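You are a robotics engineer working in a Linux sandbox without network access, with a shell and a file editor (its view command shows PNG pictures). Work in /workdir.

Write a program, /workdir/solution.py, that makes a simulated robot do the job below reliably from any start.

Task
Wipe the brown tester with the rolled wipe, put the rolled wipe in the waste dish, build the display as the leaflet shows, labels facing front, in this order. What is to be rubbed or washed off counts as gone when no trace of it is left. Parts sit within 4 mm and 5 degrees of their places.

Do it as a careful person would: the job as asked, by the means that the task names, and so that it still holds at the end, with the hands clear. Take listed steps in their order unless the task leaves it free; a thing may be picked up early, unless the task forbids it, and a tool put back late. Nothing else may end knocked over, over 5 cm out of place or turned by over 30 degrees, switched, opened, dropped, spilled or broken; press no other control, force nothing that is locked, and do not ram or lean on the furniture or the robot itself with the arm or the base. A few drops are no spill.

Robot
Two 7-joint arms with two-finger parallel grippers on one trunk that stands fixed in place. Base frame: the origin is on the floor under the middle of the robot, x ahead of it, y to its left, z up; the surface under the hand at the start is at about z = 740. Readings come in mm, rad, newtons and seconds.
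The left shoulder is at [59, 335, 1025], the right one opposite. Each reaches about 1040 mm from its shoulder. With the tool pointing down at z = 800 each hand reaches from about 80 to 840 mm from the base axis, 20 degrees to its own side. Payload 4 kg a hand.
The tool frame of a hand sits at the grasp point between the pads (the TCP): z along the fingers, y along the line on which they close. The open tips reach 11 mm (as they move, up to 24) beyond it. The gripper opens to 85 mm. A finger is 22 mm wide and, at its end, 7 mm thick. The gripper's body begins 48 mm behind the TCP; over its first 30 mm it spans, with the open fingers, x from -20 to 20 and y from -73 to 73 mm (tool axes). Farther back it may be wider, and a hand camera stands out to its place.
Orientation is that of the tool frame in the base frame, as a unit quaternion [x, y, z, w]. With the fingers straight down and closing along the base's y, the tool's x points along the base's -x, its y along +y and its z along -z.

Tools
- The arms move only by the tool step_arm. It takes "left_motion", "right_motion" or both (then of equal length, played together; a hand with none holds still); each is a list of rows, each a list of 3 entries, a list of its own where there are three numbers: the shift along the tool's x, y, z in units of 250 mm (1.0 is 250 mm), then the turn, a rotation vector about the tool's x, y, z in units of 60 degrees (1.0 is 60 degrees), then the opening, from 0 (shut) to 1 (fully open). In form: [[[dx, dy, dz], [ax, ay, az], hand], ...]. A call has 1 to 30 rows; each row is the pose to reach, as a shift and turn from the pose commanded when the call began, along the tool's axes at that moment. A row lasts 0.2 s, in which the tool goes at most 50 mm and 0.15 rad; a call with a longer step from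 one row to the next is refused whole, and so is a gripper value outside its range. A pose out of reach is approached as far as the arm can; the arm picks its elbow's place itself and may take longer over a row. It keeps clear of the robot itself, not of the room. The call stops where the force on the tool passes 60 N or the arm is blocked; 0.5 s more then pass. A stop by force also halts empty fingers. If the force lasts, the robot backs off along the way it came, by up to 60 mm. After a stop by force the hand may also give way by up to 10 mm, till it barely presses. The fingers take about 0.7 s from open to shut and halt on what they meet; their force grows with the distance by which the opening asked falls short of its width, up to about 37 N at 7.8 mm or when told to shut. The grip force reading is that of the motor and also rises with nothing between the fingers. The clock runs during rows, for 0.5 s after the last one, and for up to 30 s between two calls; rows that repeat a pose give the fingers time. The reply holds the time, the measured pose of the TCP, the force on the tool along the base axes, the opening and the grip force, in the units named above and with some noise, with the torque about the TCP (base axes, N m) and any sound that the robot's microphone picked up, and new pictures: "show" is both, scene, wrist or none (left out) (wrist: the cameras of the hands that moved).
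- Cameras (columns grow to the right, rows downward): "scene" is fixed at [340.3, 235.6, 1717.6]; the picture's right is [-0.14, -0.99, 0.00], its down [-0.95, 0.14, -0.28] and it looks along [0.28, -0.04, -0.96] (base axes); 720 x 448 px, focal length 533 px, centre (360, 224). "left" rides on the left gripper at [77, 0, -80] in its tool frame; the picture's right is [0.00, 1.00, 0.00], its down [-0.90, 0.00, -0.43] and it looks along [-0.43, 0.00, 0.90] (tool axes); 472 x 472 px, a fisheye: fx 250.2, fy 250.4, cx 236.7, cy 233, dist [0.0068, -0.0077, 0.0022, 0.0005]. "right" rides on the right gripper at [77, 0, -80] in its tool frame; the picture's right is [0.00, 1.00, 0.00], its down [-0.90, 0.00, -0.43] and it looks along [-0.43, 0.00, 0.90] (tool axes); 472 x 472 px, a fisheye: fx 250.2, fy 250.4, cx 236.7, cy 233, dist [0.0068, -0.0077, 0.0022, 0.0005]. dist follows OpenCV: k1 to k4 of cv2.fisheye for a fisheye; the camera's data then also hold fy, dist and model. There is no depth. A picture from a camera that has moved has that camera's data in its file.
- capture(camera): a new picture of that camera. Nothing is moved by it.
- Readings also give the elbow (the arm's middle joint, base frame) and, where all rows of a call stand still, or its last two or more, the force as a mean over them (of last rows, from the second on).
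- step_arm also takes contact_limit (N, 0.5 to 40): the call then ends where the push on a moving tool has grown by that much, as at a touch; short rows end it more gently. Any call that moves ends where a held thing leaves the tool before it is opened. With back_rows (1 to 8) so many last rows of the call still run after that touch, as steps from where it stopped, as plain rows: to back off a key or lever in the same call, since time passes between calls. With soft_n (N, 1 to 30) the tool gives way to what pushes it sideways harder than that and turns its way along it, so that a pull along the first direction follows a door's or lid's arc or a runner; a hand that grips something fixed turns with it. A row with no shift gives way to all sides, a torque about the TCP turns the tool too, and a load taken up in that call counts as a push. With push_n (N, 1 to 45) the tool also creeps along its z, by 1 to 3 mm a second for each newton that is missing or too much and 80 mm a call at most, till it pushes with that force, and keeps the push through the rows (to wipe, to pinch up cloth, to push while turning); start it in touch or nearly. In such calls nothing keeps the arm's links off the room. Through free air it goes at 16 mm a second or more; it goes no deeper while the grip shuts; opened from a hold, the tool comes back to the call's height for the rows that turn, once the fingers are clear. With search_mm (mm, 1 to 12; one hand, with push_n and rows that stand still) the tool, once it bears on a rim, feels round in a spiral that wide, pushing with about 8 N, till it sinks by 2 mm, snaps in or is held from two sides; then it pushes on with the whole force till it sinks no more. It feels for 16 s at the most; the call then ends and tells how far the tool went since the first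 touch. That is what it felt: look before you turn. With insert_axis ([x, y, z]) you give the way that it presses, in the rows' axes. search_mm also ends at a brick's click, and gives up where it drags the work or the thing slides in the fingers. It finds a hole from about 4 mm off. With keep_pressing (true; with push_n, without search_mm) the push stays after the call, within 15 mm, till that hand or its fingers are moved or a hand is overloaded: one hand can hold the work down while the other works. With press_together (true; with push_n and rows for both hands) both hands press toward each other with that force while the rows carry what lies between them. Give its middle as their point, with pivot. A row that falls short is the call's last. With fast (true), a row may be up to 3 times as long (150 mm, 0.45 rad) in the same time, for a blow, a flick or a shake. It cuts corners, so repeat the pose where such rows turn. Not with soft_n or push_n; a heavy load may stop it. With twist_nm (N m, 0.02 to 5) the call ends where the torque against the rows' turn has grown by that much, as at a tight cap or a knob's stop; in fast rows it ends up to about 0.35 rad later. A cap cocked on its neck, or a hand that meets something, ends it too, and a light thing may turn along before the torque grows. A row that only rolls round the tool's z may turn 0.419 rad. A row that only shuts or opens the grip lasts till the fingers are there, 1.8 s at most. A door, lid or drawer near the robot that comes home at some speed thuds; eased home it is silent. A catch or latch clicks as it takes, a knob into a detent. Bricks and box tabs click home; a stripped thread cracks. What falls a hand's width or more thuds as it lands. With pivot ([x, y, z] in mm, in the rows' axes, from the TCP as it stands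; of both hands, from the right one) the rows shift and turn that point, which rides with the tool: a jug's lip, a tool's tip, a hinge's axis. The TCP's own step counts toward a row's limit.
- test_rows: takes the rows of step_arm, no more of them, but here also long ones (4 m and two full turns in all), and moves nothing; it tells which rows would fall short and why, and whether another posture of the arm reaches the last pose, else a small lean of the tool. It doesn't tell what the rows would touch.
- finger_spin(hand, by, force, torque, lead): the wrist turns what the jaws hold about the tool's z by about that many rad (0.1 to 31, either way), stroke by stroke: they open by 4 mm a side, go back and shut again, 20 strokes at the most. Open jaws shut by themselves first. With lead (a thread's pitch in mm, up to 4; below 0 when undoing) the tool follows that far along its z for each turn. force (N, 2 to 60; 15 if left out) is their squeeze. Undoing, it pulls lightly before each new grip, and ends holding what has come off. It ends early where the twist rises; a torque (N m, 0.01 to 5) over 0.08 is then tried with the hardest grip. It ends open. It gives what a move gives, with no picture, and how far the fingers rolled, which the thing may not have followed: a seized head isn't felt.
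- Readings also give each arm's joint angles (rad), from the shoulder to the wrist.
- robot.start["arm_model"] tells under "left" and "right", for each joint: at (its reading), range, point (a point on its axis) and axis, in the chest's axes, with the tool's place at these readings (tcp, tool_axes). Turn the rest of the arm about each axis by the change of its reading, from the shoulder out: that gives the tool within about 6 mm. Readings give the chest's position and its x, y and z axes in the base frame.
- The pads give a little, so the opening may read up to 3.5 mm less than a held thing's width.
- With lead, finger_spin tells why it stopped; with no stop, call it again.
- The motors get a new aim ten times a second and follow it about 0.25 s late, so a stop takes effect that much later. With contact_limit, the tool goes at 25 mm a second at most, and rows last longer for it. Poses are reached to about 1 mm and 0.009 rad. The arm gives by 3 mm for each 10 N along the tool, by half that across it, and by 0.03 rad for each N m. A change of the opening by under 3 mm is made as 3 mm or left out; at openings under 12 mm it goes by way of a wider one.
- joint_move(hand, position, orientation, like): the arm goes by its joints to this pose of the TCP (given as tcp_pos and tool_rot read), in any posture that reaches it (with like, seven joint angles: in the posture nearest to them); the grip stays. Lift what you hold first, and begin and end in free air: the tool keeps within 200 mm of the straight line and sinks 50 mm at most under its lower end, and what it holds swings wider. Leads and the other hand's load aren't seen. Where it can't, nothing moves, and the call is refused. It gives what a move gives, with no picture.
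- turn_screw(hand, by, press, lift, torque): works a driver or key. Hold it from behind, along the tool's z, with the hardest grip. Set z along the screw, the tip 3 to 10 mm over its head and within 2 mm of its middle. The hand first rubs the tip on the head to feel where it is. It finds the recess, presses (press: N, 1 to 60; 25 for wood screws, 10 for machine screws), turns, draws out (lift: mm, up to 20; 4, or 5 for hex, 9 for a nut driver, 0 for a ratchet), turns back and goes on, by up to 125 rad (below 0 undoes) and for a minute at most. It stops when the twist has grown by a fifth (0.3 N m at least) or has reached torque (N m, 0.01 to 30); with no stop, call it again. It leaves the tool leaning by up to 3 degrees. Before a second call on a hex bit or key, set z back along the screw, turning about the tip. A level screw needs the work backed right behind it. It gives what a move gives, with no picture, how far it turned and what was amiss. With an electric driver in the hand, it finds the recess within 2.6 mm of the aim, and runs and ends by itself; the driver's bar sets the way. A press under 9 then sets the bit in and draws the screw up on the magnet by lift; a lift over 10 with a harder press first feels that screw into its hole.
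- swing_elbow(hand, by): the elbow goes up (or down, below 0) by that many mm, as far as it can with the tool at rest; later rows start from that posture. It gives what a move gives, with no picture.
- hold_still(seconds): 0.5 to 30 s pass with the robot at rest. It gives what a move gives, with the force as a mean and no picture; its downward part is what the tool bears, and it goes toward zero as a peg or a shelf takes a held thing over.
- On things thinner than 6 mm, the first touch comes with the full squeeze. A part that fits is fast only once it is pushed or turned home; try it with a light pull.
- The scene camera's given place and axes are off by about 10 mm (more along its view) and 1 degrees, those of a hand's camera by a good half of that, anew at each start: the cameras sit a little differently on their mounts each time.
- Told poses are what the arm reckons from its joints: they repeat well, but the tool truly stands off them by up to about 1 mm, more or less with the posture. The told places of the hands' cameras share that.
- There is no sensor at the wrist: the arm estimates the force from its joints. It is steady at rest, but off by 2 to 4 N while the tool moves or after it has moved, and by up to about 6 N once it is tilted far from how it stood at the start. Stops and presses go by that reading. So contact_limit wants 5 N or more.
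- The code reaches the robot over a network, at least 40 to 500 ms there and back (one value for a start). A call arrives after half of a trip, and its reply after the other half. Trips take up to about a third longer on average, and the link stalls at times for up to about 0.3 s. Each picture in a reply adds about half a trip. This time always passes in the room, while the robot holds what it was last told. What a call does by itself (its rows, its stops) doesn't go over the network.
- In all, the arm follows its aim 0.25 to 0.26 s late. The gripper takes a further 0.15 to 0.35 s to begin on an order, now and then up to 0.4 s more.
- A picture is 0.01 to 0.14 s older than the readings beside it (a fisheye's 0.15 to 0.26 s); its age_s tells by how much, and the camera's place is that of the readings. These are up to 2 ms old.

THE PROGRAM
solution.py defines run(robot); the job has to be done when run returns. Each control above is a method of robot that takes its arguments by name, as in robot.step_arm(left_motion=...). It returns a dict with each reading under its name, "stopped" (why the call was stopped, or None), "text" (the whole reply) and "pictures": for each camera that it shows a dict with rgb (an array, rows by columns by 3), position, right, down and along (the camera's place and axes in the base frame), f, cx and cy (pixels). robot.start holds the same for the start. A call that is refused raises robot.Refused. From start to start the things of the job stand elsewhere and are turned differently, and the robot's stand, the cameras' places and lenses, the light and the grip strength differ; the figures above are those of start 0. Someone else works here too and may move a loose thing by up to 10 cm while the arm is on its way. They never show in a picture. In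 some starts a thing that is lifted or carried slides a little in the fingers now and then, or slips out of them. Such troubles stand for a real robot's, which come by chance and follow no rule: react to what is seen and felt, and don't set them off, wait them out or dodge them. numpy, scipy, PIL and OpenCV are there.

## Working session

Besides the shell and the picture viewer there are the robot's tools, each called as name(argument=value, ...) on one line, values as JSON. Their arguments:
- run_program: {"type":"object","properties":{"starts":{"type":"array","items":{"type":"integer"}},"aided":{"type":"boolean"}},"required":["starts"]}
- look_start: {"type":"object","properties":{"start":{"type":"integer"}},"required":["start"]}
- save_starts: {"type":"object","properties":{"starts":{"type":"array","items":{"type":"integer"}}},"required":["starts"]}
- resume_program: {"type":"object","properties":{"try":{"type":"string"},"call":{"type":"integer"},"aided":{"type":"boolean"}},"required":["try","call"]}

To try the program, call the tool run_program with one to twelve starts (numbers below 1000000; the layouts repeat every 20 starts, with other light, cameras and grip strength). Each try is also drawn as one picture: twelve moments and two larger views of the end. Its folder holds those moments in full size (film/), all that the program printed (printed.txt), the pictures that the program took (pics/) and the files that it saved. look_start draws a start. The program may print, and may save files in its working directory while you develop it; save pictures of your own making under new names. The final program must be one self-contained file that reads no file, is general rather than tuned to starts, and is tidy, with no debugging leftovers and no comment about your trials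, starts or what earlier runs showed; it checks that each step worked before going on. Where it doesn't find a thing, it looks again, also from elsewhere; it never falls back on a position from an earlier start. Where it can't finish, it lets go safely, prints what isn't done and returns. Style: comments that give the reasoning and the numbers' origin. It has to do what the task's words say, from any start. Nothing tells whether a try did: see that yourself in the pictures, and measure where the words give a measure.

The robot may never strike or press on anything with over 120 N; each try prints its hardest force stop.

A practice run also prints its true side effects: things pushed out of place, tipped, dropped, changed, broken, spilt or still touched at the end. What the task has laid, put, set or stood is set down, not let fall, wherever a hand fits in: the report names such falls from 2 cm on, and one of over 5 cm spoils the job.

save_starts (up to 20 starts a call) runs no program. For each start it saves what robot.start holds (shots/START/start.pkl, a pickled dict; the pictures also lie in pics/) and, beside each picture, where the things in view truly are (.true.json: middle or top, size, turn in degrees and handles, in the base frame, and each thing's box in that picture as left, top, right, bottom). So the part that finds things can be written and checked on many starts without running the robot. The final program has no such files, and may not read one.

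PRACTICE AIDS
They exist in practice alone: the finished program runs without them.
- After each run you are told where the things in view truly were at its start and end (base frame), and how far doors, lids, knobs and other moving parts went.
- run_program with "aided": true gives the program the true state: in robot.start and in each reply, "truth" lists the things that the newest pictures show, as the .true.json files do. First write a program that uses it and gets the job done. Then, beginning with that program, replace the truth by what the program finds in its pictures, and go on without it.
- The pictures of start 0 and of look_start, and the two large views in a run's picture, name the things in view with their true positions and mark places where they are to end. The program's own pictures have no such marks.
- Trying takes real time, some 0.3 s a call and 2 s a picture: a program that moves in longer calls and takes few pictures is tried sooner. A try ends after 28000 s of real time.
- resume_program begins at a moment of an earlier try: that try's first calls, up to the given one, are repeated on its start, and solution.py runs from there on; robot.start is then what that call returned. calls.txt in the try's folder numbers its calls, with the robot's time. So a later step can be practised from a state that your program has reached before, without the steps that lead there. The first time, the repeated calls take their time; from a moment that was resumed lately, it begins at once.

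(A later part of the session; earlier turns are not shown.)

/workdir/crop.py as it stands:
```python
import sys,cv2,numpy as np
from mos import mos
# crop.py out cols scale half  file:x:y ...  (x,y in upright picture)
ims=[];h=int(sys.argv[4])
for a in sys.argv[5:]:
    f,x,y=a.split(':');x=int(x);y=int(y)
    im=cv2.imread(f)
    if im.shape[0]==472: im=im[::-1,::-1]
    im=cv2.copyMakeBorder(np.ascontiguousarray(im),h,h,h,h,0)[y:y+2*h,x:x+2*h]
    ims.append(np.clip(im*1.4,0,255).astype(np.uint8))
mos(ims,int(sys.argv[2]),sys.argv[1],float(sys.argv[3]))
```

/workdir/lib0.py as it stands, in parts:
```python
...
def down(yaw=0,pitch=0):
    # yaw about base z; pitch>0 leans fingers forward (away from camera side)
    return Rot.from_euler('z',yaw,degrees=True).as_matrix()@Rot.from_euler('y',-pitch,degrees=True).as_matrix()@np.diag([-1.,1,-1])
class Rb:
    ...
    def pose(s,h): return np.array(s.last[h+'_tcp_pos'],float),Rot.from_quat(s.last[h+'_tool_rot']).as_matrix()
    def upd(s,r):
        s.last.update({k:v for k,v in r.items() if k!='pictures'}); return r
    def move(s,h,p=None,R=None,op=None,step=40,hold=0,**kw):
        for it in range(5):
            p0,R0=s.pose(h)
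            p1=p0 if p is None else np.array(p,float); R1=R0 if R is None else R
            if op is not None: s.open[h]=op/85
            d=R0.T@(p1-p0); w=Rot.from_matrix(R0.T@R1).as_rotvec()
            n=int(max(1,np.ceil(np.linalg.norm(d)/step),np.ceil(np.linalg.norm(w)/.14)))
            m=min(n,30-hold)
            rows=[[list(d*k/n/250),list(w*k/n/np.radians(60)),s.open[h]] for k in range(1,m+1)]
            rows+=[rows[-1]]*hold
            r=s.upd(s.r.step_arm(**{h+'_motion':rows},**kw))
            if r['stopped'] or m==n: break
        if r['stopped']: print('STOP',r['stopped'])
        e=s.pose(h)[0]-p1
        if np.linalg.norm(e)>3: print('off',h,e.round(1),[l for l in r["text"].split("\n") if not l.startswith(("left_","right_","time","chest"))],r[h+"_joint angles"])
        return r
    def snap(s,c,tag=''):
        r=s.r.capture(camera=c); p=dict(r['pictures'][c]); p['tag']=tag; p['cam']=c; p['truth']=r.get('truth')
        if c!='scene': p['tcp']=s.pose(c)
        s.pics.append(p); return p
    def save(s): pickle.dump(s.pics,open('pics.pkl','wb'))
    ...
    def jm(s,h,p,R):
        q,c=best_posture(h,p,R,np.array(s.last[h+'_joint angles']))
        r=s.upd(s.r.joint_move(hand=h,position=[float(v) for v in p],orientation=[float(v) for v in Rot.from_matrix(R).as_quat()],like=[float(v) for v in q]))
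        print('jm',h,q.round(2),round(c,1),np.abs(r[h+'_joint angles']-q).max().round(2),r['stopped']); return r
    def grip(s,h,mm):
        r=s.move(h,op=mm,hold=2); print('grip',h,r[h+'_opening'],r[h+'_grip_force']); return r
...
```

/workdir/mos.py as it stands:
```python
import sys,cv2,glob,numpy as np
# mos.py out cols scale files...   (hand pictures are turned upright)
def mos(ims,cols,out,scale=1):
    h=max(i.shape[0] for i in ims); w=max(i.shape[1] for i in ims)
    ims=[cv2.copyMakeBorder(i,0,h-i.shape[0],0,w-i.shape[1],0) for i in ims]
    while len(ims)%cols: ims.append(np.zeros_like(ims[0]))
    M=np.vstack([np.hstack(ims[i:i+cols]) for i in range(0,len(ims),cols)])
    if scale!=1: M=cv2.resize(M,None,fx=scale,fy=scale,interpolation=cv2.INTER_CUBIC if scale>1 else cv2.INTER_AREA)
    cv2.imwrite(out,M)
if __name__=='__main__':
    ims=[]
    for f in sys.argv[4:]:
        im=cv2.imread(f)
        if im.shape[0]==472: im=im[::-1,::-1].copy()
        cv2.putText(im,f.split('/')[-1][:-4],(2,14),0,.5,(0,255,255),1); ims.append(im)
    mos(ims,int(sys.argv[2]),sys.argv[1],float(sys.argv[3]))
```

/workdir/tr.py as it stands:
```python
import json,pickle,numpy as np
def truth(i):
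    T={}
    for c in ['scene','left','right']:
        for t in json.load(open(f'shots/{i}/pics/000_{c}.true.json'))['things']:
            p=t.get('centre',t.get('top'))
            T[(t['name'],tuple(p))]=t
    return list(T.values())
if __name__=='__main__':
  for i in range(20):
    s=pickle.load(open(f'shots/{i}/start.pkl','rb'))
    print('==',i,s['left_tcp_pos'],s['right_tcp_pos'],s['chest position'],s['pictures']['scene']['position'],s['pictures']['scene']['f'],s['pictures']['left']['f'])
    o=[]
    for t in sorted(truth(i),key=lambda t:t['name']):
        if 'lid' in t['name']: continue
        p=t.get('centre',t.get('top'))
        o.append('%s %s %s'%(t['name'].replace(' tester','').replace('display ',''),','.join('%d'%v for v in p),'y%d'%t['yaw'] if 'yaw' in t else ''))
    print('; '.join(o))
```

resume_program(try="007_start0", call=58)

```text
start 0: the program ran to its end; ended at 182 s after 37 calls; force stops 0; side effects: display brown is still touched; display wipe is still touched; picture: runs/008_start0/film.png
truly, at the start (base frame, mm): rolled wipe middle [497.0, -156.0, 757.0], its own corners [[496.0, -103.0, 764.0], [491.0, -123.0, 762.0], [506.0, -126.0, 749.0], [508.0, -101.0, 752.0]], 11% lying open; brown tester middle [528.0, -33.0, 801.0], turned 179.0 degrees; display dish top [591.0, 452.0, 752.0], turned -66.0 degrees; side cheek middle [696.0, 582.0, 810.0], turned -66.0 degrees; side cheek middle [689.0, 480.0, 810.0], turned -66.0 degrees; header card middle [757.0, 559.0, 805.0], turned -66.0 degrees; front rail middle [628.0, 502.0, 764.0], turned -66.0 degrees; pink tester middle [681.0, -176.0, 816.0], turned 52.0 degrees; teal tester middle [688.0, -17.0, 816.0], turned -78.0 degrees; orange tester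 middle [668.0, -102.0, 816.0], turned -85.0 degrees; grey tester middle [572.0, -178.0, 801.0], turned 122.0 degrees; brown tester's flip lid middle [528.0, -32.0, 858.0], turned to -0.0 degrees (shut 0.0, open 150.0); grey tester's flip lid middle [573.0, -177.0, 858.0], turned to -0.0 degrees (shut 0.0, open 150.0); orange tester's flip lid middle [667.0, -102.0, 887.0], turned to -0.0 degrees (shut 0.0, open 150.0); display base middle [625.0, 170.0, 763.0], turned -90.0 degrees; pink tester's flip lid middle [682.0, -177.0, 887.0], turned to -0.0 degrees (shut 0.0, open 150.0)
truly, at the end (base frame, mm): rolled wipe middle [544.0, -10.0, 988.0], its own corners [[547.0, 43.0, 993.0], [542.0, 23.0, 993.0], [555.0, 15.0, 972.0], [554.0, 41.0, 980.0]], 7% lying open; brown tester middle [532.0, 58.0, 923.0], turned 94.0 degrees; display dish top [591.0, 452.0, 752.0], turned -66.0 degrees; side cheek middle [696.0, 582.0, 810.0], turned -66.0 degrees; side cheek middle [689.0, 480.0, 810.0], turned -66.0 degrees; header card middle [757.0, 559.0, 805.0], turned -66.0 degrees; front rail middle [628.0, 502.0, 764.0], turned -66.0 degrees; pink tester middle [681.0, -176.0, 816.0], turned 52.0 degrees; teal tester middle [688.0, -17.0, 816.0], turned -78.0 degrees; orange tester middle [668.0, -102.0, 816.0], turned -85.0 degrees; grey tester middle [574.0, -172.0, 801.0], turned 101.0 degrees; brown tester's flip lid middle [589.0, 62.0, 919.0], turned to -0.0 degrees (shut 0.0, open 150.0); teal tester's flip lid middle [687.0, -17.0, 887.0], turned to -0.0 degrees (shut 0.0, open 150.0); orange tester's flip lid middle [667.0, -102.0, 887.0], turned to -0.0 degrees (shut 0.0, open 150.0); grey tester's flip lid middle [574.0, -172.0, 858.0], turned to -0.0 degrees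 (shut 0.0, open 150.0); display base middle [625.0, 170.0, 763.0], turned -90.0 degrees
truly, parts that move: brown tester's flip lid turns from 0 (shut) to 150 (open) degrees: -0 at the start, -0 to -0 on the way, -0 at the end; grey tester's flip lid turns from 0 (shut) to 150 (open) degrees: -0 at the start, -0 to -0 on the way, -0 at the end; orange tester's flip lid turns from 0 (shut) to 150 (open) degrees: -0 at the start, -0 to -0 on the way, -0 at the end; pink tester's flip lid turns from 0 (shut) to 150 (open) degrees: -0 at the start, -0 to -0 on the way, -0 at the end; teal tester's flip lid turns from 0 (shut) to 150 (open) degrees: -0 at the start, -0 to -0 on the way, -0 at the end
', "right joints allow a turn about the tool's z of: [4.014, -2.094]"] [0.885, 1.082, 0.567, 0.319, -0.103, 2.051, 1.007]
{'left_tcp_pos': [500.5, 59.7, 925.0], 'left_ft_force': [4.3, -2.9, 1.3], 'right_tcp_pos': [540.4, 38.2, 978.6], 'right_ft_force': [0.3, 1.6, 1.3]}
off right [  3.5   3.8 -51.5] ['right hand out of reach, approached as far as the arm can: row 1 (row 1: joint 6 at its end (1 is at the shoulder); short by 21.0 mm and 0.0 rad)', "right joints allow a turn about the tool's z of: [4.014, -2.094]"] [0.866, 1.127, 0.428, 0.26, -0.002, 2.054, 0.956]
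off right [  2.1 -12.9  -5.9] ['right hand out of reach, approached as far as the arm can: row 4 (row 4: joint 6 at its end (1 is at the shoulder); short by 5.0 mm and 0.052 rad)', "right joints allow a turn about the tool's z of: [4.014, -2.094]"] [0.841, 1.059, 0.393, 0.314, 0.016, 2.054, 0.976]
off right [  0.7 -10.8  25.1] ['right hand out of reach, approached as far as the arm can: row 2 (row 2: joint 6 at its end (1 is at the shoulder); short by 9.0 mm and 0.052 rad)', "right joints allow a turn about the tool's z of: [4.014, -2.094]"] [0.88, 1.084, 0.524, 0.321, -0.061, 2.051, 0.997]
{'left_tcp_pos': [500.4, 59.7, 925.1], 'left_ft_force': [2.7, -1.8, 0.7], 'right_tcp_pos': [539.2, 37.6, 976.8], 'right_ft_force': [1.4, 1.3, -0.3]}
off right [  2.9   4.  -52.4] ['right hand out of reach, approached as far as the arm can: row 1 (row 1: joint 6 at its end (1 is at the shoulder); short by 21.0 mm and 0.0 rad)', "right joints allow a turn about the tool's z of: [4.014, -2.094]"] [0.878, 1.131, 0.508, 0.262, -0.07, 2.056, 0.963]
{'left_tcp_pos': [499.8, 59.7, 923.7], 'left_ft_force': [1.2, -2.2, 0.4], 'right_tcp_pos': [530.8, 60.6, 962.5], 'right_ft_force': [3.6, -1.2, 5.2]}
off right [-0.8 -0.7 -4. ] ["right joints allow a turn about the tool's z of: [4.363, -2.269]"] [0.754, 0.803, 0.202, 0.775, -0.143, 1.573, 0.962]
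{'left_tcp_pos': [499.9, 59.7, 923.5], 'left_ft_force': [1.5, -3.3, 0.3], 'right_tcp_pos': [531.2, 60.7, 962.2], 'right_ft_force': [4.0, 0.0, 4.5]}
off right [-0.6 -0.6 -3.6] ["right joints allow a turn about the tool's z of: [4.363, -2.269]"] [0.733, 0.808, 0.157, 0.763, -0.117, 1.583, 0.942]
{'left_tcp_pos': [500.1, 59.5, 923.7], 'left_ft_force': [3.5, -3.1, 0.7], 'right_tcp_pos': [531.8, 59.0, 962.5], 'right_ft_force': [2.6, -0.4, 4.0]}
off right [-2.1  0.5 -4.2] ["right joints allow a turn about the tool's z of: [4.189, -2.269]"] [0.723, 0.806, 0.117, 0.766, -0.087, 1.578, 0.934]
```

```bash
cd /workdir; python - <<'E'
import cv2,numpy as np,glob
from mos import mos
o=[]
for f in sorted(glob.glob('runs/008_start0/pics/*right.png'))[-6:]:
    a=cv2.imread(f)[::-1,::-1][250:400,145:360]
    o.append(np.clip(a*1.4,0,255).astype(np.uint8))
o.append(cv2.resize(cv2.imread(sorted(glob.glob('runs/008_start0/pics/*left.png'))[-1]),(150,150)))
mos(o,4,'v/a.png',2.2)
E
```

```text
(no output)
```

View /workdir/v/a.png

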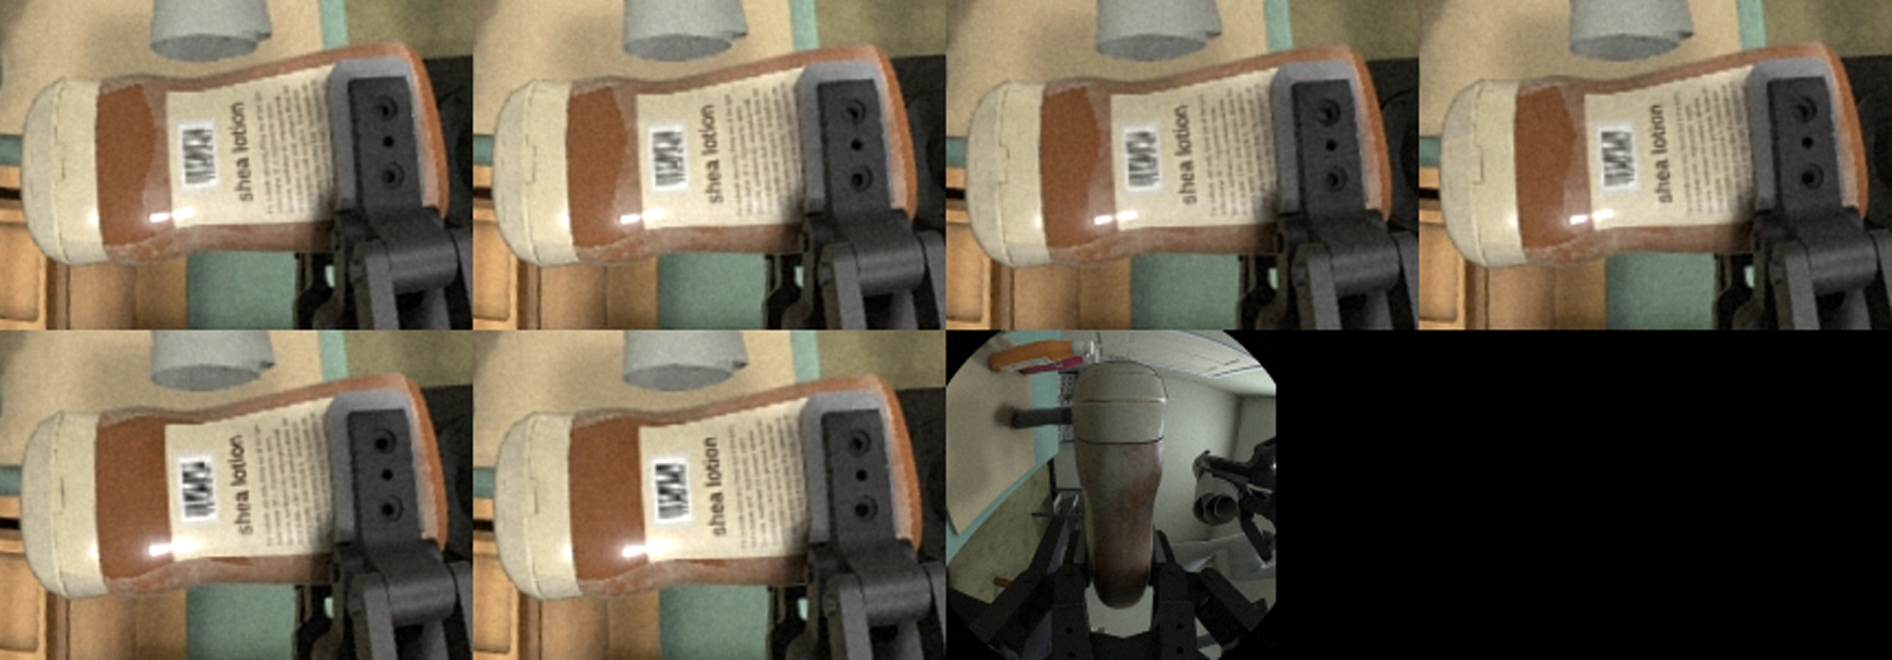

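```bash
cd /workdir; ls -ld --time-style=full-iso runs/* | awk '{print $7,$9}'; for r in 003 006 008; do ls -l --time-style=full-iso runs/${r}_start0/pics/*.png | awk '{print substr($7,1,8),$9}' | sed 's/runs.*pics.//' | tr '\n' ' '; echo; done; ls -l --time-style=full-iso lib0.py kin.py crop.py mos.py solution.py
```

```text
05:03:22.198113729 runs/002_start5
05:05:11.078117709 runs/003_start0
05:08:56.798125959 runs/004_start0
05:11:26.990131448 runs/005_start0
05:24:28.370160007 runs/006_start0
05:44:53.134204771 runs/007_start0
06:37:30.066320154 runs/008_start0
00:00:00 000_left.png 00:00:00 000_right.png 00:00:00 000_scene.png 00:00:00 005_left.png 00:00:00 007_left.png 00:00:00 010_left.png 00:00:00 014_left.png 00:00:00 016_left.png 00:00:00 019_left.png 00:00:00 021_left.png 00:00:00 024_left.png 00:00:00 028_left.png 00:00:00 030_left.png 00:00:00 033_left.png 00:00:00 038_right.png 00:00:00 041_right.png 00:00:00 043_right.png 00:00:00 047_right.png 00:00:00 051_right.png 00:00:00 055_scene.png 
00:00:00 027_right.png 00:00:00 029_right.png 00:00:00 032_right.png 00:00:00 035_right.png 00:00:00 036_left.png 00:00:00 039_right.png 00:00:00 040_left.png 00:00:00 042_right.png 00:00:00 043_left.png 00:00:00 046_left.png 00:00:00 049_left.png 00:00:00 051_left.png 00:00:00 052_right.png 
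00:00:00 077_left.png 00:00:00 081_left.png 00:00:00 086_right.png 00:00:00 093_right.png 00:00:00 100_right.png 00:00:00 108_right.png 00:00:00 115_right.png 00:00:00 122_right.png 
-rw-r--r-- 1 agent agent  461 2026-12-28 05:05:42.419805232 +0000 crop.py
-rw-r--r-- 1 agent agent 1624 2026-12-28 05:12:00.142934208 +0000 kin.py
-rw-r--r-- 1 agent agent 2619 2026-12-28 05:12:00.163055346 +0000 lib0.py
-rw-r--r-- 1 agent agent  842 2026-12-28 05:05:19.714118025 +0000 mos.py
-rw-r--r-- 1 agent agent 5332 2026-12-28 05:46:13.890783345 +0000 solution.py
```

save_starts(starts=[20,40,60])

```text
shots/20: start.pkl, pics/000_scene.true.json, pics/000_right.true.json, pics/000_left.true.json
shots/40: start.pkl, pics/000_scene.true.json, pics/000_right.true.json, pics/000_left.true.json
shots/60: start.pkl, pics/000_scene.true.json, pics/000_right.true.json, pics/000_left.true.json
```

```bash
cd /workdir; python - <<'E'
from tr import *
for i in (0,20,40,60):
    s=pickle.load(open(f'shots/{i}/start.pkl','rb')); print(i,s['left_tcp_pos'],s['right_tcp_pos'],s['pictures']['scene']['position'],s['pictures']['left']['position'],[(t['name'],t['centre'],t.get('yaw')) for t in truth(i) if t['name'] in('brown tester','rolled wipe','grey tester')])
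import cv2
for n,(x,y) in (('041',(205,305)),('052',(208,318)),('064',(208,320)),('075',(208,320))):
    a=cv2.imread(f'runs/007_start0/pics/{n}_right.png')[::-1,::-1]
    print(n,a[y-22:y+22,x-10:x+6].reshape(-1,3).mean(0).round(1))
E
```

```text
0 [478.9, 256.5, 1011.5] [443.9, -121.9, 1091.9] [ 340.3  235.6 1717.6] [ 402.2  255.9 1090.9] [('rolled wipe', [497.0, -156.0, 757.0], None), ('brown tester', [528.0, -33.0, 801.0], 179.0), ('grey tester', [572.0, -178.0, 801.0], 122.0)]
20 [342.4, 704.7, 1018.4] [446.5, -109.8, 1072.5] [ 394.3  384.2 1782.7] [ 266.3  705.  1097.6] [('rolled wipe', [497.0, -156.0, 757.0], None), ('brown tester', [528.0, -33.0, 801.0], 179.0), ('grey tester', [572.0, -178.0, 801.0], 122.0)]
40 [547.3, 307.1, 988.7] [443.7, -117.4, 1082.1] [ 437.9  288.9 1737.3] [ 470.8  306.9 1067.8] [('rolled wipe', [497.0, -156.0, 757.0], None), ('brown tester', [528.0, -33.0, 801.0], 179.0), ('grey tester', [572.0, -178.0, 801.0], 122.0)]
60 [335.4, 712.8, 1040.5] [459.5, -586.6, 1045.3] [  86.9   57.2 2250.8] [ 258.8  712.5 1119.8] [('rolled wipe', [497.0, -156.0, 757.0], None), ('brown tester', [528.0, -33.0, 801.0], 179.0), ('grey tester', [572.0, -178.0, 801.0], 122.0)]
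041 [ 77.5  93.5 109.3]
052 [ 69.1  86.4 107.2]
064 [ 64.   81.1 102.9]
075 [39.  60.1 91.1]
```

```bash
cd /workdir; sed -i 's/if np.linalg.norm(e)>3:/if np.linalg.norm(e)>6:/' lib0.py; cat kin.py lib0.py > solution.py; cat >> solution.py <<'E'
def run(robot):
    b=Rb(robot); V={479:0,342:1,547:2,335:3}[round(robot.start['left_tcp_pos'][0])]
    b.jm('left',[500,200,975],down(90,-90))
    b.jm('right',[528,-33,940],down(-90)); b.move('right',[528,-33,850],step=20); b.grip('right',0)
    b.move('right',[528,-33,960],step=20); b.move('right',[500,-20,1040],down(0),hold=2)
    b.move('left',[500,-15,958],down(90,-90),step=30,hold=2); b.grip('left',0)
    b.grip('right',85); b.move('right',[500,-40,1100],step=20)
    b.move('left',[500,60,930],down(90,-90))
    b.move('left',[500,60,930],np.array([[1,0,0],[0,0,1],[0,-1,0.]]).T,hold=2)
    LOOK=[550,-10,1000]
    b.jm('right',LOOK,down(-90)); b.snap('right')
    y=-131 if V==3 else -150
    b.move('right',[497,y,900],op=38); b.move('right',[497,y,779 if V in(1,2) else 773],step=30,hold=1)
    b.move('right',op=0); b.move('right',[497,y,850])
    def path(h,pts,**kw):
        p0,R0=b.pose(h)
        return b.upd(robot.step_arm(**{h+'_motion':[[list(R0.T@(np.array(p)-p0)/250),list(Rot.from_matrix(R0.T@R).as_rotvec()/np.radians(60)),0] for p,R in pts]},**kw))
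    b.move('right',LOOK,step=45); b.snap('left')
    zs=b.pose('left')[0][2]+16
    R=down(-90,-15) if V==3 else down(-90); R0=down(-90); Rm=down(-90,-7.5) if V==3 else R0
    y,z={0:(60,zs+25.5),1:(60,zs+27),2:(60,zs+21),3:(102,zs+27)}[V]
    for k in range(3):
        pts=[([550,25,995],Rm),([555,y-10,z+25],R),([555,y,z],R)] if V<3 else [([550,25,1000],Rm),([555,65,1000],R),([555,y,z+20],R),([555,y,z],R)]
        pts+=[([555+25*s,y,z],R) for s in [1,0,-.8,0]*2]
        if k==0:
            r=path('right',pts); b.snap('left'); print(V,r['right_tcp_pos'],r['left_tcp_pos'],r['right_ft_force']); pts=[]
        pts+=[([555,y-10,z+25],R),([550,y-50,1000],Rm),([550,y-70,1000],R0),(LOOK,R0)]
        path('right',pts); b.snap('right')
    b.save()
E
```

```text
(no output)
```

run_program(starts=[0,20,40,60])

```text
start 0: the program ran to its end; ended at 68 s after 28 calls; force stops 0; side effects: display brown is still touched; display wipe is still touched; picture: runs/010_start0/film.png
truly, at the start (base frame, mm): rolled wipe middle [497.0, -156.0, 757.0], its own corners [[496.0, -103.0, 764.0], [491.0, -123.0, 762.0], [506.0, -126.0, 749.0], [508.0, -101.0, 752.0]], 11% lying open; brown tester middle [528.0, -33.0, 801.0], turned 179.0 degrees; display dish top [591.0, 452.0, 752.0], turned -66.0 degrees; side cheek middle [696.0, 582.0, 810.0], turned -66.0 degrees; side cheek middle [689.0, 480.0, 810.0], turned -66.0 degrees; header card middle [757.0, 559.0, 805.0], turned -66.0 degrees; front rail middle [628.0, 502.0, 764.0], turned -66.0 degrees; pink tester middle [681.0, -176.0, 816.0], turned 52.0 degrees; teal tester middle [688.0, -17.0, 816.0], turned -78.0 degrees; orange tester middle [668.0, -102.0, 816.0], turned -85.0 degrees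; grey tester middle [572.0, -178.0, 801.0], turned 122.0 degrees; brown tester's flip lid middle [528.0, -32.0, 858.0], turned to -0.0 degrees (shut 0.0, open 150.0); grey tester's flip lid middle [573.0, -177.0, 858.0], turned to -0.0 degrees (shut 0.0, open 150.0); orange tester's flip lid middle [667.0, -102.0, 887.0], turned to -0.0 degrees (shut 0.0, open 150.0); display base middle [625.0, 170.0, 763.0], turned -90.0 degrees; pink tester's flip lid middle [682.0, -177.0, 887.0], turned to -0.0 degrees (shut 0.0, open 150.0)
truly, at the end (base frame, mm): rolled wipe middle [550.0, -15.0, 986.0], its own corners [[555.0, 34.0, 994.0], [547.0, 16.0, 994.0], [556.0, 12.0, 968.0], [557.0, 36.0, 975.0]], 7% lying open; brown tester middle [532.0, 54.0, 930.0], turned -90.0 degrees; display dish top [591.0, 452.0, 752.0], turned -66.0 degrees; side cheek middle [696.0, 582.0, 810.0], turned -66.0 degrees; side cheek middle [689.0, 480.0, 810.0], turned -66.0 degrees; header card middle [757.0, 559.0, 805.0], turned -66.0 degrees; front rail middle [628.0, 502.0, 764.0], turned -66.0 degrees; pink tester middle [681.0, -176.0, 816.0], turned 52.0 degrees; teal tester middle [688.0, -17.0, 816.0], turned -78.0 degrees; orange tester middle [668.0, -102.0, 816.0], turned -85.0 degrees; grey tester middle [575.0, -172.0, 801.0], turned 102.0 degrees; brown tester's flip lid middle [589.0, 54.0, 931.0], turned to -0.0 degrees (shut 0.0, open 150.0); teal tester's flip lid middle [687.0, -17.0, 887.0], turned to -0.0 degrees (shut 0.0, open 150.0); orange tester's flip lid middle [667.0, -102.0, 887.0], turned to -0.0 degrees (shut 0.0, open 150.0); grey tester's flip lid middle [575.0, -172.0, 858.0], turned to -0.0 degrees (shut 0.0, open 150.0); pink tester's flip lid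 middle [682.0, -177.0, 887.0], turned to -0.0 degrees (shut 0.0, open 150.0)
truly, parts that move: brown tester's flip lid turns from 0 (shut) to 150 (open) degrees: -0 at the start, -0 to -0 on the way, -0 at the end; grey tester's flip lid turns from 0 (shut) to 150 (open) degrees: -0 at the start, -0 to -0 on the way, -0 at the end; orange tester's flip lid turns from 0 (shut) to 150 (open) degrees: -0 at the start, -0 to -0 on the way, -0 at the end; pink tester's flip lid turns from 0 (shut) to 150 (open) degrees: -0 at the start, -0 to -0 on the way, -0 at the end; teal tester's flip lid turns from 0 (shut) to 150 (open) degrees: -0 at the start, -0 to -0 on the way, -0 at the end
jm left [-0.82  1.11 -0.71  1.76 -0.88  1.24  2.49] 0.2 0.03 None
jm right [ 0.31  0.71 -0.51  1.24  0.34  1.27  0.76] 0.1 0.03 None
grip right 54.5 36.2
grip left 34.0 36.2
grip right 85.2 0.0
jm right [ 0.32  0.78 -0.65  0.96  0.44  1.52  0.73] 0.1 0.03 None
0 [554.6, 60.1, 970.4] [500.2, 59.8, 929.3] [0.6, -0.2, -0.3]

start 20: the program ran to its end; ended at 72 s after 28 calls; force stops 0; side effects: display brown is still touched; display wipe is still touched; picture: runs/010_start20/film.png
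truly, at the start (base frame, mm): rolled wipe middle [497.0, -156.0, 757.0], its own corners [[495.0, -104.0, 764.0], [491.0, -124.0, 762.0], [506.0, -127.0, 749.0], [508.0, -101.0, 752.0]], 11% lying open; brown tester middle [528.0, -33.0, 801.0], turned 179.0 degrees; display dish top [591.0, 452.0, 752.0], turned -66.0 degrees; side cheek middle [696.0, 581.0, 810.0], turned -66.0 degrees; side cheek middle [689.0, 480.0, 810.0], turned -66.0 degrees; header card middle [757.0, 559.0, 805.0], turned -66.0 degrees; front rail middle [628.0, 502.0, 764.0], turned -66.0 degrees; pink tester middle [681.0, -176.0, 816.0], turned 52.0 degrees; teal tester middle [688.0, -17.0, 816.0], turned -78.0 degrees; orange tester middle [668.0, -103.0, 816.0], turned -85.0 degrees; grey tester middle [572.0, -178.0, 801.0], turned 122.0 degrees; brown tester's flip lid middle [528.0, -33.0, 858.0], turned to -0.0 degrees (shut 0.0, open 150.0); grey tester's flip lid middle [572.0, -178.0, 858.0], turned to -0.0 degrees (shut 0.0, open 150.0); orange tester's flip lid middle [667.0, -103.0, 887.0], turned to -0.0 degrees (shut 0.0, open 150.0); pink tester's flip lid middle [682.0, -177.0, 887.0], turned to -0.0 degrees (shut 0.0, open 150.0); teal tester's flip lid middle [687.0, -18.0, 887.0], turned to -0.0 degrees (shut 0.0, open 150.0)
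truly, at the end (base frame, mm): rolled wipe middle [552.0, -16.0, 977.0], its own corners [[556.0, 34.0, 988.0], [548.0, 15.0, 985.0], [555.0, 12.0, 954.0], [565.0, 37.0, 962.0]], 7% lying open; brown tester middle [531.0, 55.0, 930.0], turned -90.0 degrees; display dish top [591.0, 452.0, 752.0], turned -66.0 degrees; side cheek middle [696.0, 581.0, 810.0], turned -66.0 degrees; side cheek middle [689.0, 480.0, 810.0], turned -66.0 degrees; header card middle [757.0, 559.0, 805.0], turned -66.0 degrees; front rail middle [628.0, 502.0, 764.0], turned -66.0 degrees; pink tester middle [681.0, -176.0, 816.0], turned 52.0 degrees; teal tester middle [688.0, -17.0, 816.0], turned -78.0 degrees; orange tester middle [668.0, -103.0, 816.0], turned -85.0 degrees; grey tester middle [580.0, -182.0, 801.0], turned 118.0 degrees; brown tester's flip lid middle [588.0, 55.0, 930.0], turned to -0.0 degrees (shut 0.0, open 150.0); teal tester's flip lid middle [687.0, -18.0, 887.0], turned to -0.0 degrees (shut 0.0, open 150.0); orange tester's flip lid middle [667.0, -103.0, 887.0], turned to -0.0 degrees (shut 0.0, open 150.0); pink tester's flip lid middle [682.0, -177.0, 887.0], turned to -0.0 degrees (shut 0.0, open 150.0); display base middle [625.0, 170.0, 763.0], turned -90.0 degrees
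truly, parts that move: brown tester's flip lid turns from 0 (shut) to 150 (open) degrees: -0 at the start, -0 to -0 on the way, -0 at the end; grey tester's flip lid turns from 0 (shut) to 150 (open) degrees: -0 at the start, -0 to -0 on the way, -0 at the end; orange tester's flip lid turns from 0 (shut) to 150 (open) degrees: -0 at the start, -0 to -0 on the way, -0 at the end; pink tester's flip lid turns from 0 (shut) to 150 (open) degrees: -0 at the start, -0 to -0 on the way, -0 at the end; teal tester's flip lid turns from 0 (shut) to 150 (open) degrees: -0 at the start, -0 to -0 on the way, -0 at the end
jm left [-0.64  1.02 -0.41  1.76  2.09 -1.44 -0.51] 0.4 0.02 None
jm right [ 0.31  0.71 -0.51  1.24  0.34  1.27  0.76] 0.1 0.03 None
grip right 54.4 35.4
grip left 33.6 35.2
grip right 85.2 0.0
jm right [ 0.32  0.78 -0.65  0.96  0.44  1.52  0.73] 0.1 0.05 None
1 [555.4, 59.9, 973.3] [499.6, 59.5, 929.2] [-1.0, 1.0, 2.5]

start 40: the program crashed; ended at 0 s after 1 calls; force stops 0; side effects: none; picture: runs/010_start40/film.png
truly, at the start (base frame, mm): rolled wipe middle [497.0, -156.0, 757.0], its own corners [[495.0, -104.0, 764.0], [491.0, -124.0, 762.0], [506.0, -127.0, 749.0], [508.0, -101.0, 752.0]], 11% lying open; brown tester middle [528.0, -33.0, 801.0], turned 179.0 degrees; display dish top [591.0, 452.0, 752.0], turned -66.0 degrees; side cheek middle [696.0, 581.0, 810.0], turned -66.0 degrees; side cheek middle [689.0, 480.0, 810.0], turned -66.0 degrees; header card middle [757.0, 559.0, 805.0], turned -66.0 degrees; front rail middle [628.0, 502.0, 764.0], turned -66.0 degrees; pink tester middle [681.0, -176.0, 816.0], turned 52.0 degrees; teal tester middle [688.0, -17.0, 816.0], turned -78.0 degrees; orange tester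 middle [668.0, -103.0, 816.0], turned -85.0 degrees; grey tester middle [572.0, -178.0, 801.0], turned 122.0 degrees; brown tester's flip lid middle [528.0, -33.0, 858.0], turned to -0.0 degrees (shut 0.0, open 150.0); grey tester's flip lid middle [572.0, -178.0, 858.0], turned to -0.0 degrees (shut 0.0, open 150.0); waste dish middle [591.0, 452.0, 762.0], turned -66.0 degrees; display base middle [625.0, 170.0, 763.0], turned -90.0 degrees; orange tester's flip lid middle [667.0, -103.0, 887.0], turned to -0.0 degrees (shut 0.0, open 150.0)
truly, at the end (base frame, mm): rolled wipe middle [497.0, -156.0, 757.0], its own corners [[495.0, -104.0, 764.0], [491.0, -124.0, 762.0], [506.0, -127.0, 749.0], [508.0, -101.0, 752.0]], 11% lying open; brown tester middle [528.0, -33.0, 801.0], turned 179.0 degrees; display dish top [591.0, 452.0, 752.0], turned -66.0 degrees; side cheek middle [696.0, 581.0, 810.0], turned -66.0 degrees; side cheek middle [689.0, 480.0, 810.0], turned -66.0 degrees; header card middle [757.0, 559.0, 805.0], turned -66.0 degrees; front rail middle [628.0, 502.0, 764.0], turned -66.0 degrees; pink tester middle [681.0, -176.0, 816.0], turned 52.0 degrees; teal tester middle [688.0, -17.0, 816.0], turned -78.0 degrees; orange tester middle [668.0, -103.0, 816.0], turned -85.0 degrees; grey tester middle [572.0, -178.0, 801.0], turned 122.0 degrees; brown tester's flip lid middle [528.0, -33.0, 858.0], turned to -0.0 degrees (shut 0.0, open 150.0); grey tester's flip lid middle [572.0, -178.0, 858.0], turned to -0.0 degrees (shut 0.0, open 150.0); waste dish middle [591.0, 452.0, 762.0], turned -66.0 degrees; display base middle [625.0, 170.0, 763.0], turned -90.0 degrees; orange tester's flip lid middle [667.0, -103.0, 887.0], turned to -0.0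 degrees (shut 0.0, open 150.0)
truly, parts that move: brown tester's flip lid turns from 0 (shut) to 150 (open) degrees: -0 at the start, -0 to -0 on the way, -0 at the end; grey tester's flip lid turns from 0 (shut) to 150 (open) degrees: -0 at the start, -0 to -0 on the way, -0 at the end; orange tester's flip lid turns from 0 (shut) to 150 (open) degrees: -0 at the start, -0 to -0 on the way, -0 at the end
Traceback (most recent call last):
  File "solution.py", line 75, in run
    b.jm('left',[500,200,975],down(90,-90))
    ~~~~^^^^^^^^^^^^^^^^^^^^^^^^^^^^^^^^^^^
  File "solution.py", line 68, in jm
    r=s.upd(s.r.joint_move(hand=h,position=[float(v) for v in p],orientation=[float(v) for v in Rot.from_matrix(R).as_quat()],like=[float(v) for v in q]))
            ~~~~~~~~~~~~~~^^^^^^^^^^^^^^^^^^^^^^^^^^^^^^^^^^^^^^^^^^^^^^^^^^^^^^^^^^^^^^^^^^^^^^^^^^^^^^^^^^^^^^^^^^^^^^^^^^^^^^^^^^^^^^^^^^^^^^^^^^^^^^^
Refused: it found no way there; nothing moved

start 60: the program ran to its end; ended at 69 s after 28 calls; force stops 0; side effects: display brown is still touched; display wipe is still touched; picture: runs/010_start60/film.png
truly, at the start (base frame, mm): rolled wipe middle [497.0, -156.0, 757.0], its own corners [[496.0, -103.0, 764.0], [491.0, -123.0, 762.0], [506.0, -126.0, 749.0], [508.0, -101.0, 752.0]], 11% lying open; brown tester middle [528.0, -33.0, 801.0], turned 179.0 degrees; display dish top [591.0, 452.0, 752.0], turned -66.0 degrees; side cheek middle [696.0, 582.0, 810.0], turned -66.0 degrees; side cheek middle [689.0, 480.0, 810.0], turned -66.0 degrees; header card middle [757.0, 559.0, 805.0], turned -66.0 degrees; front rail middle [628.0, 502.0, 764.0], turned -66.0 degrees; pink tester middle [681.0, -176.0, 816.0], turned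 52.0 degrees; teal tester middle [688.0, -17.0, 816.0], turned -78.0 degrees; orange tester middle [668.0, -102.0, 816.0], turned -85.0 degrees; grey tester middle [572.0, -178.0, 801.0], turned 122.0 degrees
truly, at the end (base frame, mm): rolled wipe middle [548.0, -34.0, 984.0], its own corners [[550.0, 17.0, 986.0], [549.0, -3.0, 993.0], [553.0, -4.0, 964.0], [552.0, 19.0, 977.0]], 8% lying open; brown tester middle [533.0, 54.0, 930.0], turned -91.0 degrees; side cheek middle [696.0, 582.0, 810.0], turned -66.0 degrees; side cheek middle [689.0, 480.0, 810.0], turned -66.0 degrees; header card middle [757.0, 559.0, 805.0], turned -66.0 degrees; front rail middle [628.0, 502.0, 764.0], turned -66.0 degrees; pink tester middle [681.0, -176.0, 816.0], turned 52.0 degrees; teal tester middle [688.0, -17.0, 816.0], turned -78.0 degrees; orange tester middle [668.0, -102.0, 816.0], turned -85.0 degrees; grey tester middle [572.0, -178.0, 801.0], turned 122.0 degrees; brown tester's flip lid middle [590.0, 54.0, 930.0], turned to -0.0 degrees (shut 0.0, open 150.0); teal tester's flip lid middle [687.0, -17.0, 887.0], turned to -0.0 degrees (shut 0.0, open 150.0); orange tester's flip lid middle [667.0, -102.0, 887.0], turned to -0.0 degrees (shut 0.0, open 150.0); grey tester's flip lid middle [573.0, -177.0, 858.0], turned to -0.0 degrees (shut 0.0, open 150.0); pink tester's flip lid middle [682.0, -177.0, 887.0], turned to -0.0 degrees (shut 0.0, open 150.0); display base middle [625.0, 170.0, 763.0], turned -90.0 degrees
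truly, parts that move: brown tester's flip lid turns from 0 (shut) to 150 (open) degrees: -0 at the start, -0 to -0 on the way, -0 at the end; teal tester's flip lid turns from 0 (shut) to 150 (open) degrees: -0 at the start, -0 to -0 on the way, -0 at the end; orange tester's flip lid turns from 0 (shut) to 150 (open) degrees: -0 at the start, -0 to -0 on the way, -0 at the end; grey tester's flip lid turns from 0 (shut) to 150 (open) degrees: -0 at the start, -0 to -0 on the way, -0 at the end; pink tester's flip lid turns from 0 (shut) to 150 (open) degrees: -0 at the start, -0 to -0 on the way, -0 at the end
jm left [-0.64  1.02 -0.41  1.76  2.09 -1.44 -0.51] 0.4 0.02 None
jm right [ 0.36  0.7  -0.41  1.24  0.27  1.25  0.8 ] 0.3 0.01 None
grip right 54.3 39.7
grip left 33.6 39.7
grip right 85.1 0.2
jm right [ 0.32  0.78 -0.65  0.96  0.44  1.52  0.73] 0.1 0.03 None
3 [556.3, 102.3, 974.4] [499.7, 59.3, 930.7] [-0.5, 0.7, -0.7]
```

```bash
cd /workdir; ls -ld --time-style=full-iso runs/* | awk '{print $7,$9}' | tail -4; python - <<'E'
import cv2,numpy as np,glob
from mos import mos
o=[]
for d in sorted(glob.glob('runs/*'))[-4:]:
  for f in sorted(glob.glob(d+'/pics/*right.png'))[1:]:
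    a=cv2.imread(f)[::-1,::-1][240:400,140:360]
    o.append(np.clip(a*1.3,0,255).astype(np.uint8))
  o.append(cv2.resize(cv2.imread(sorted(glob.glob(d+'/pics/*left.png'))[-1])[20:300,60:445],(220,160)))
mos(o,5,'v/a.png',1.7)
E
```

```text
06:53:50.410355985 runs/010_start0
06:53:24.586355041 runs/010_start20
06:41:27.834328845 runs/010_start40
06:52:37.962353337 runs/010_start60
```

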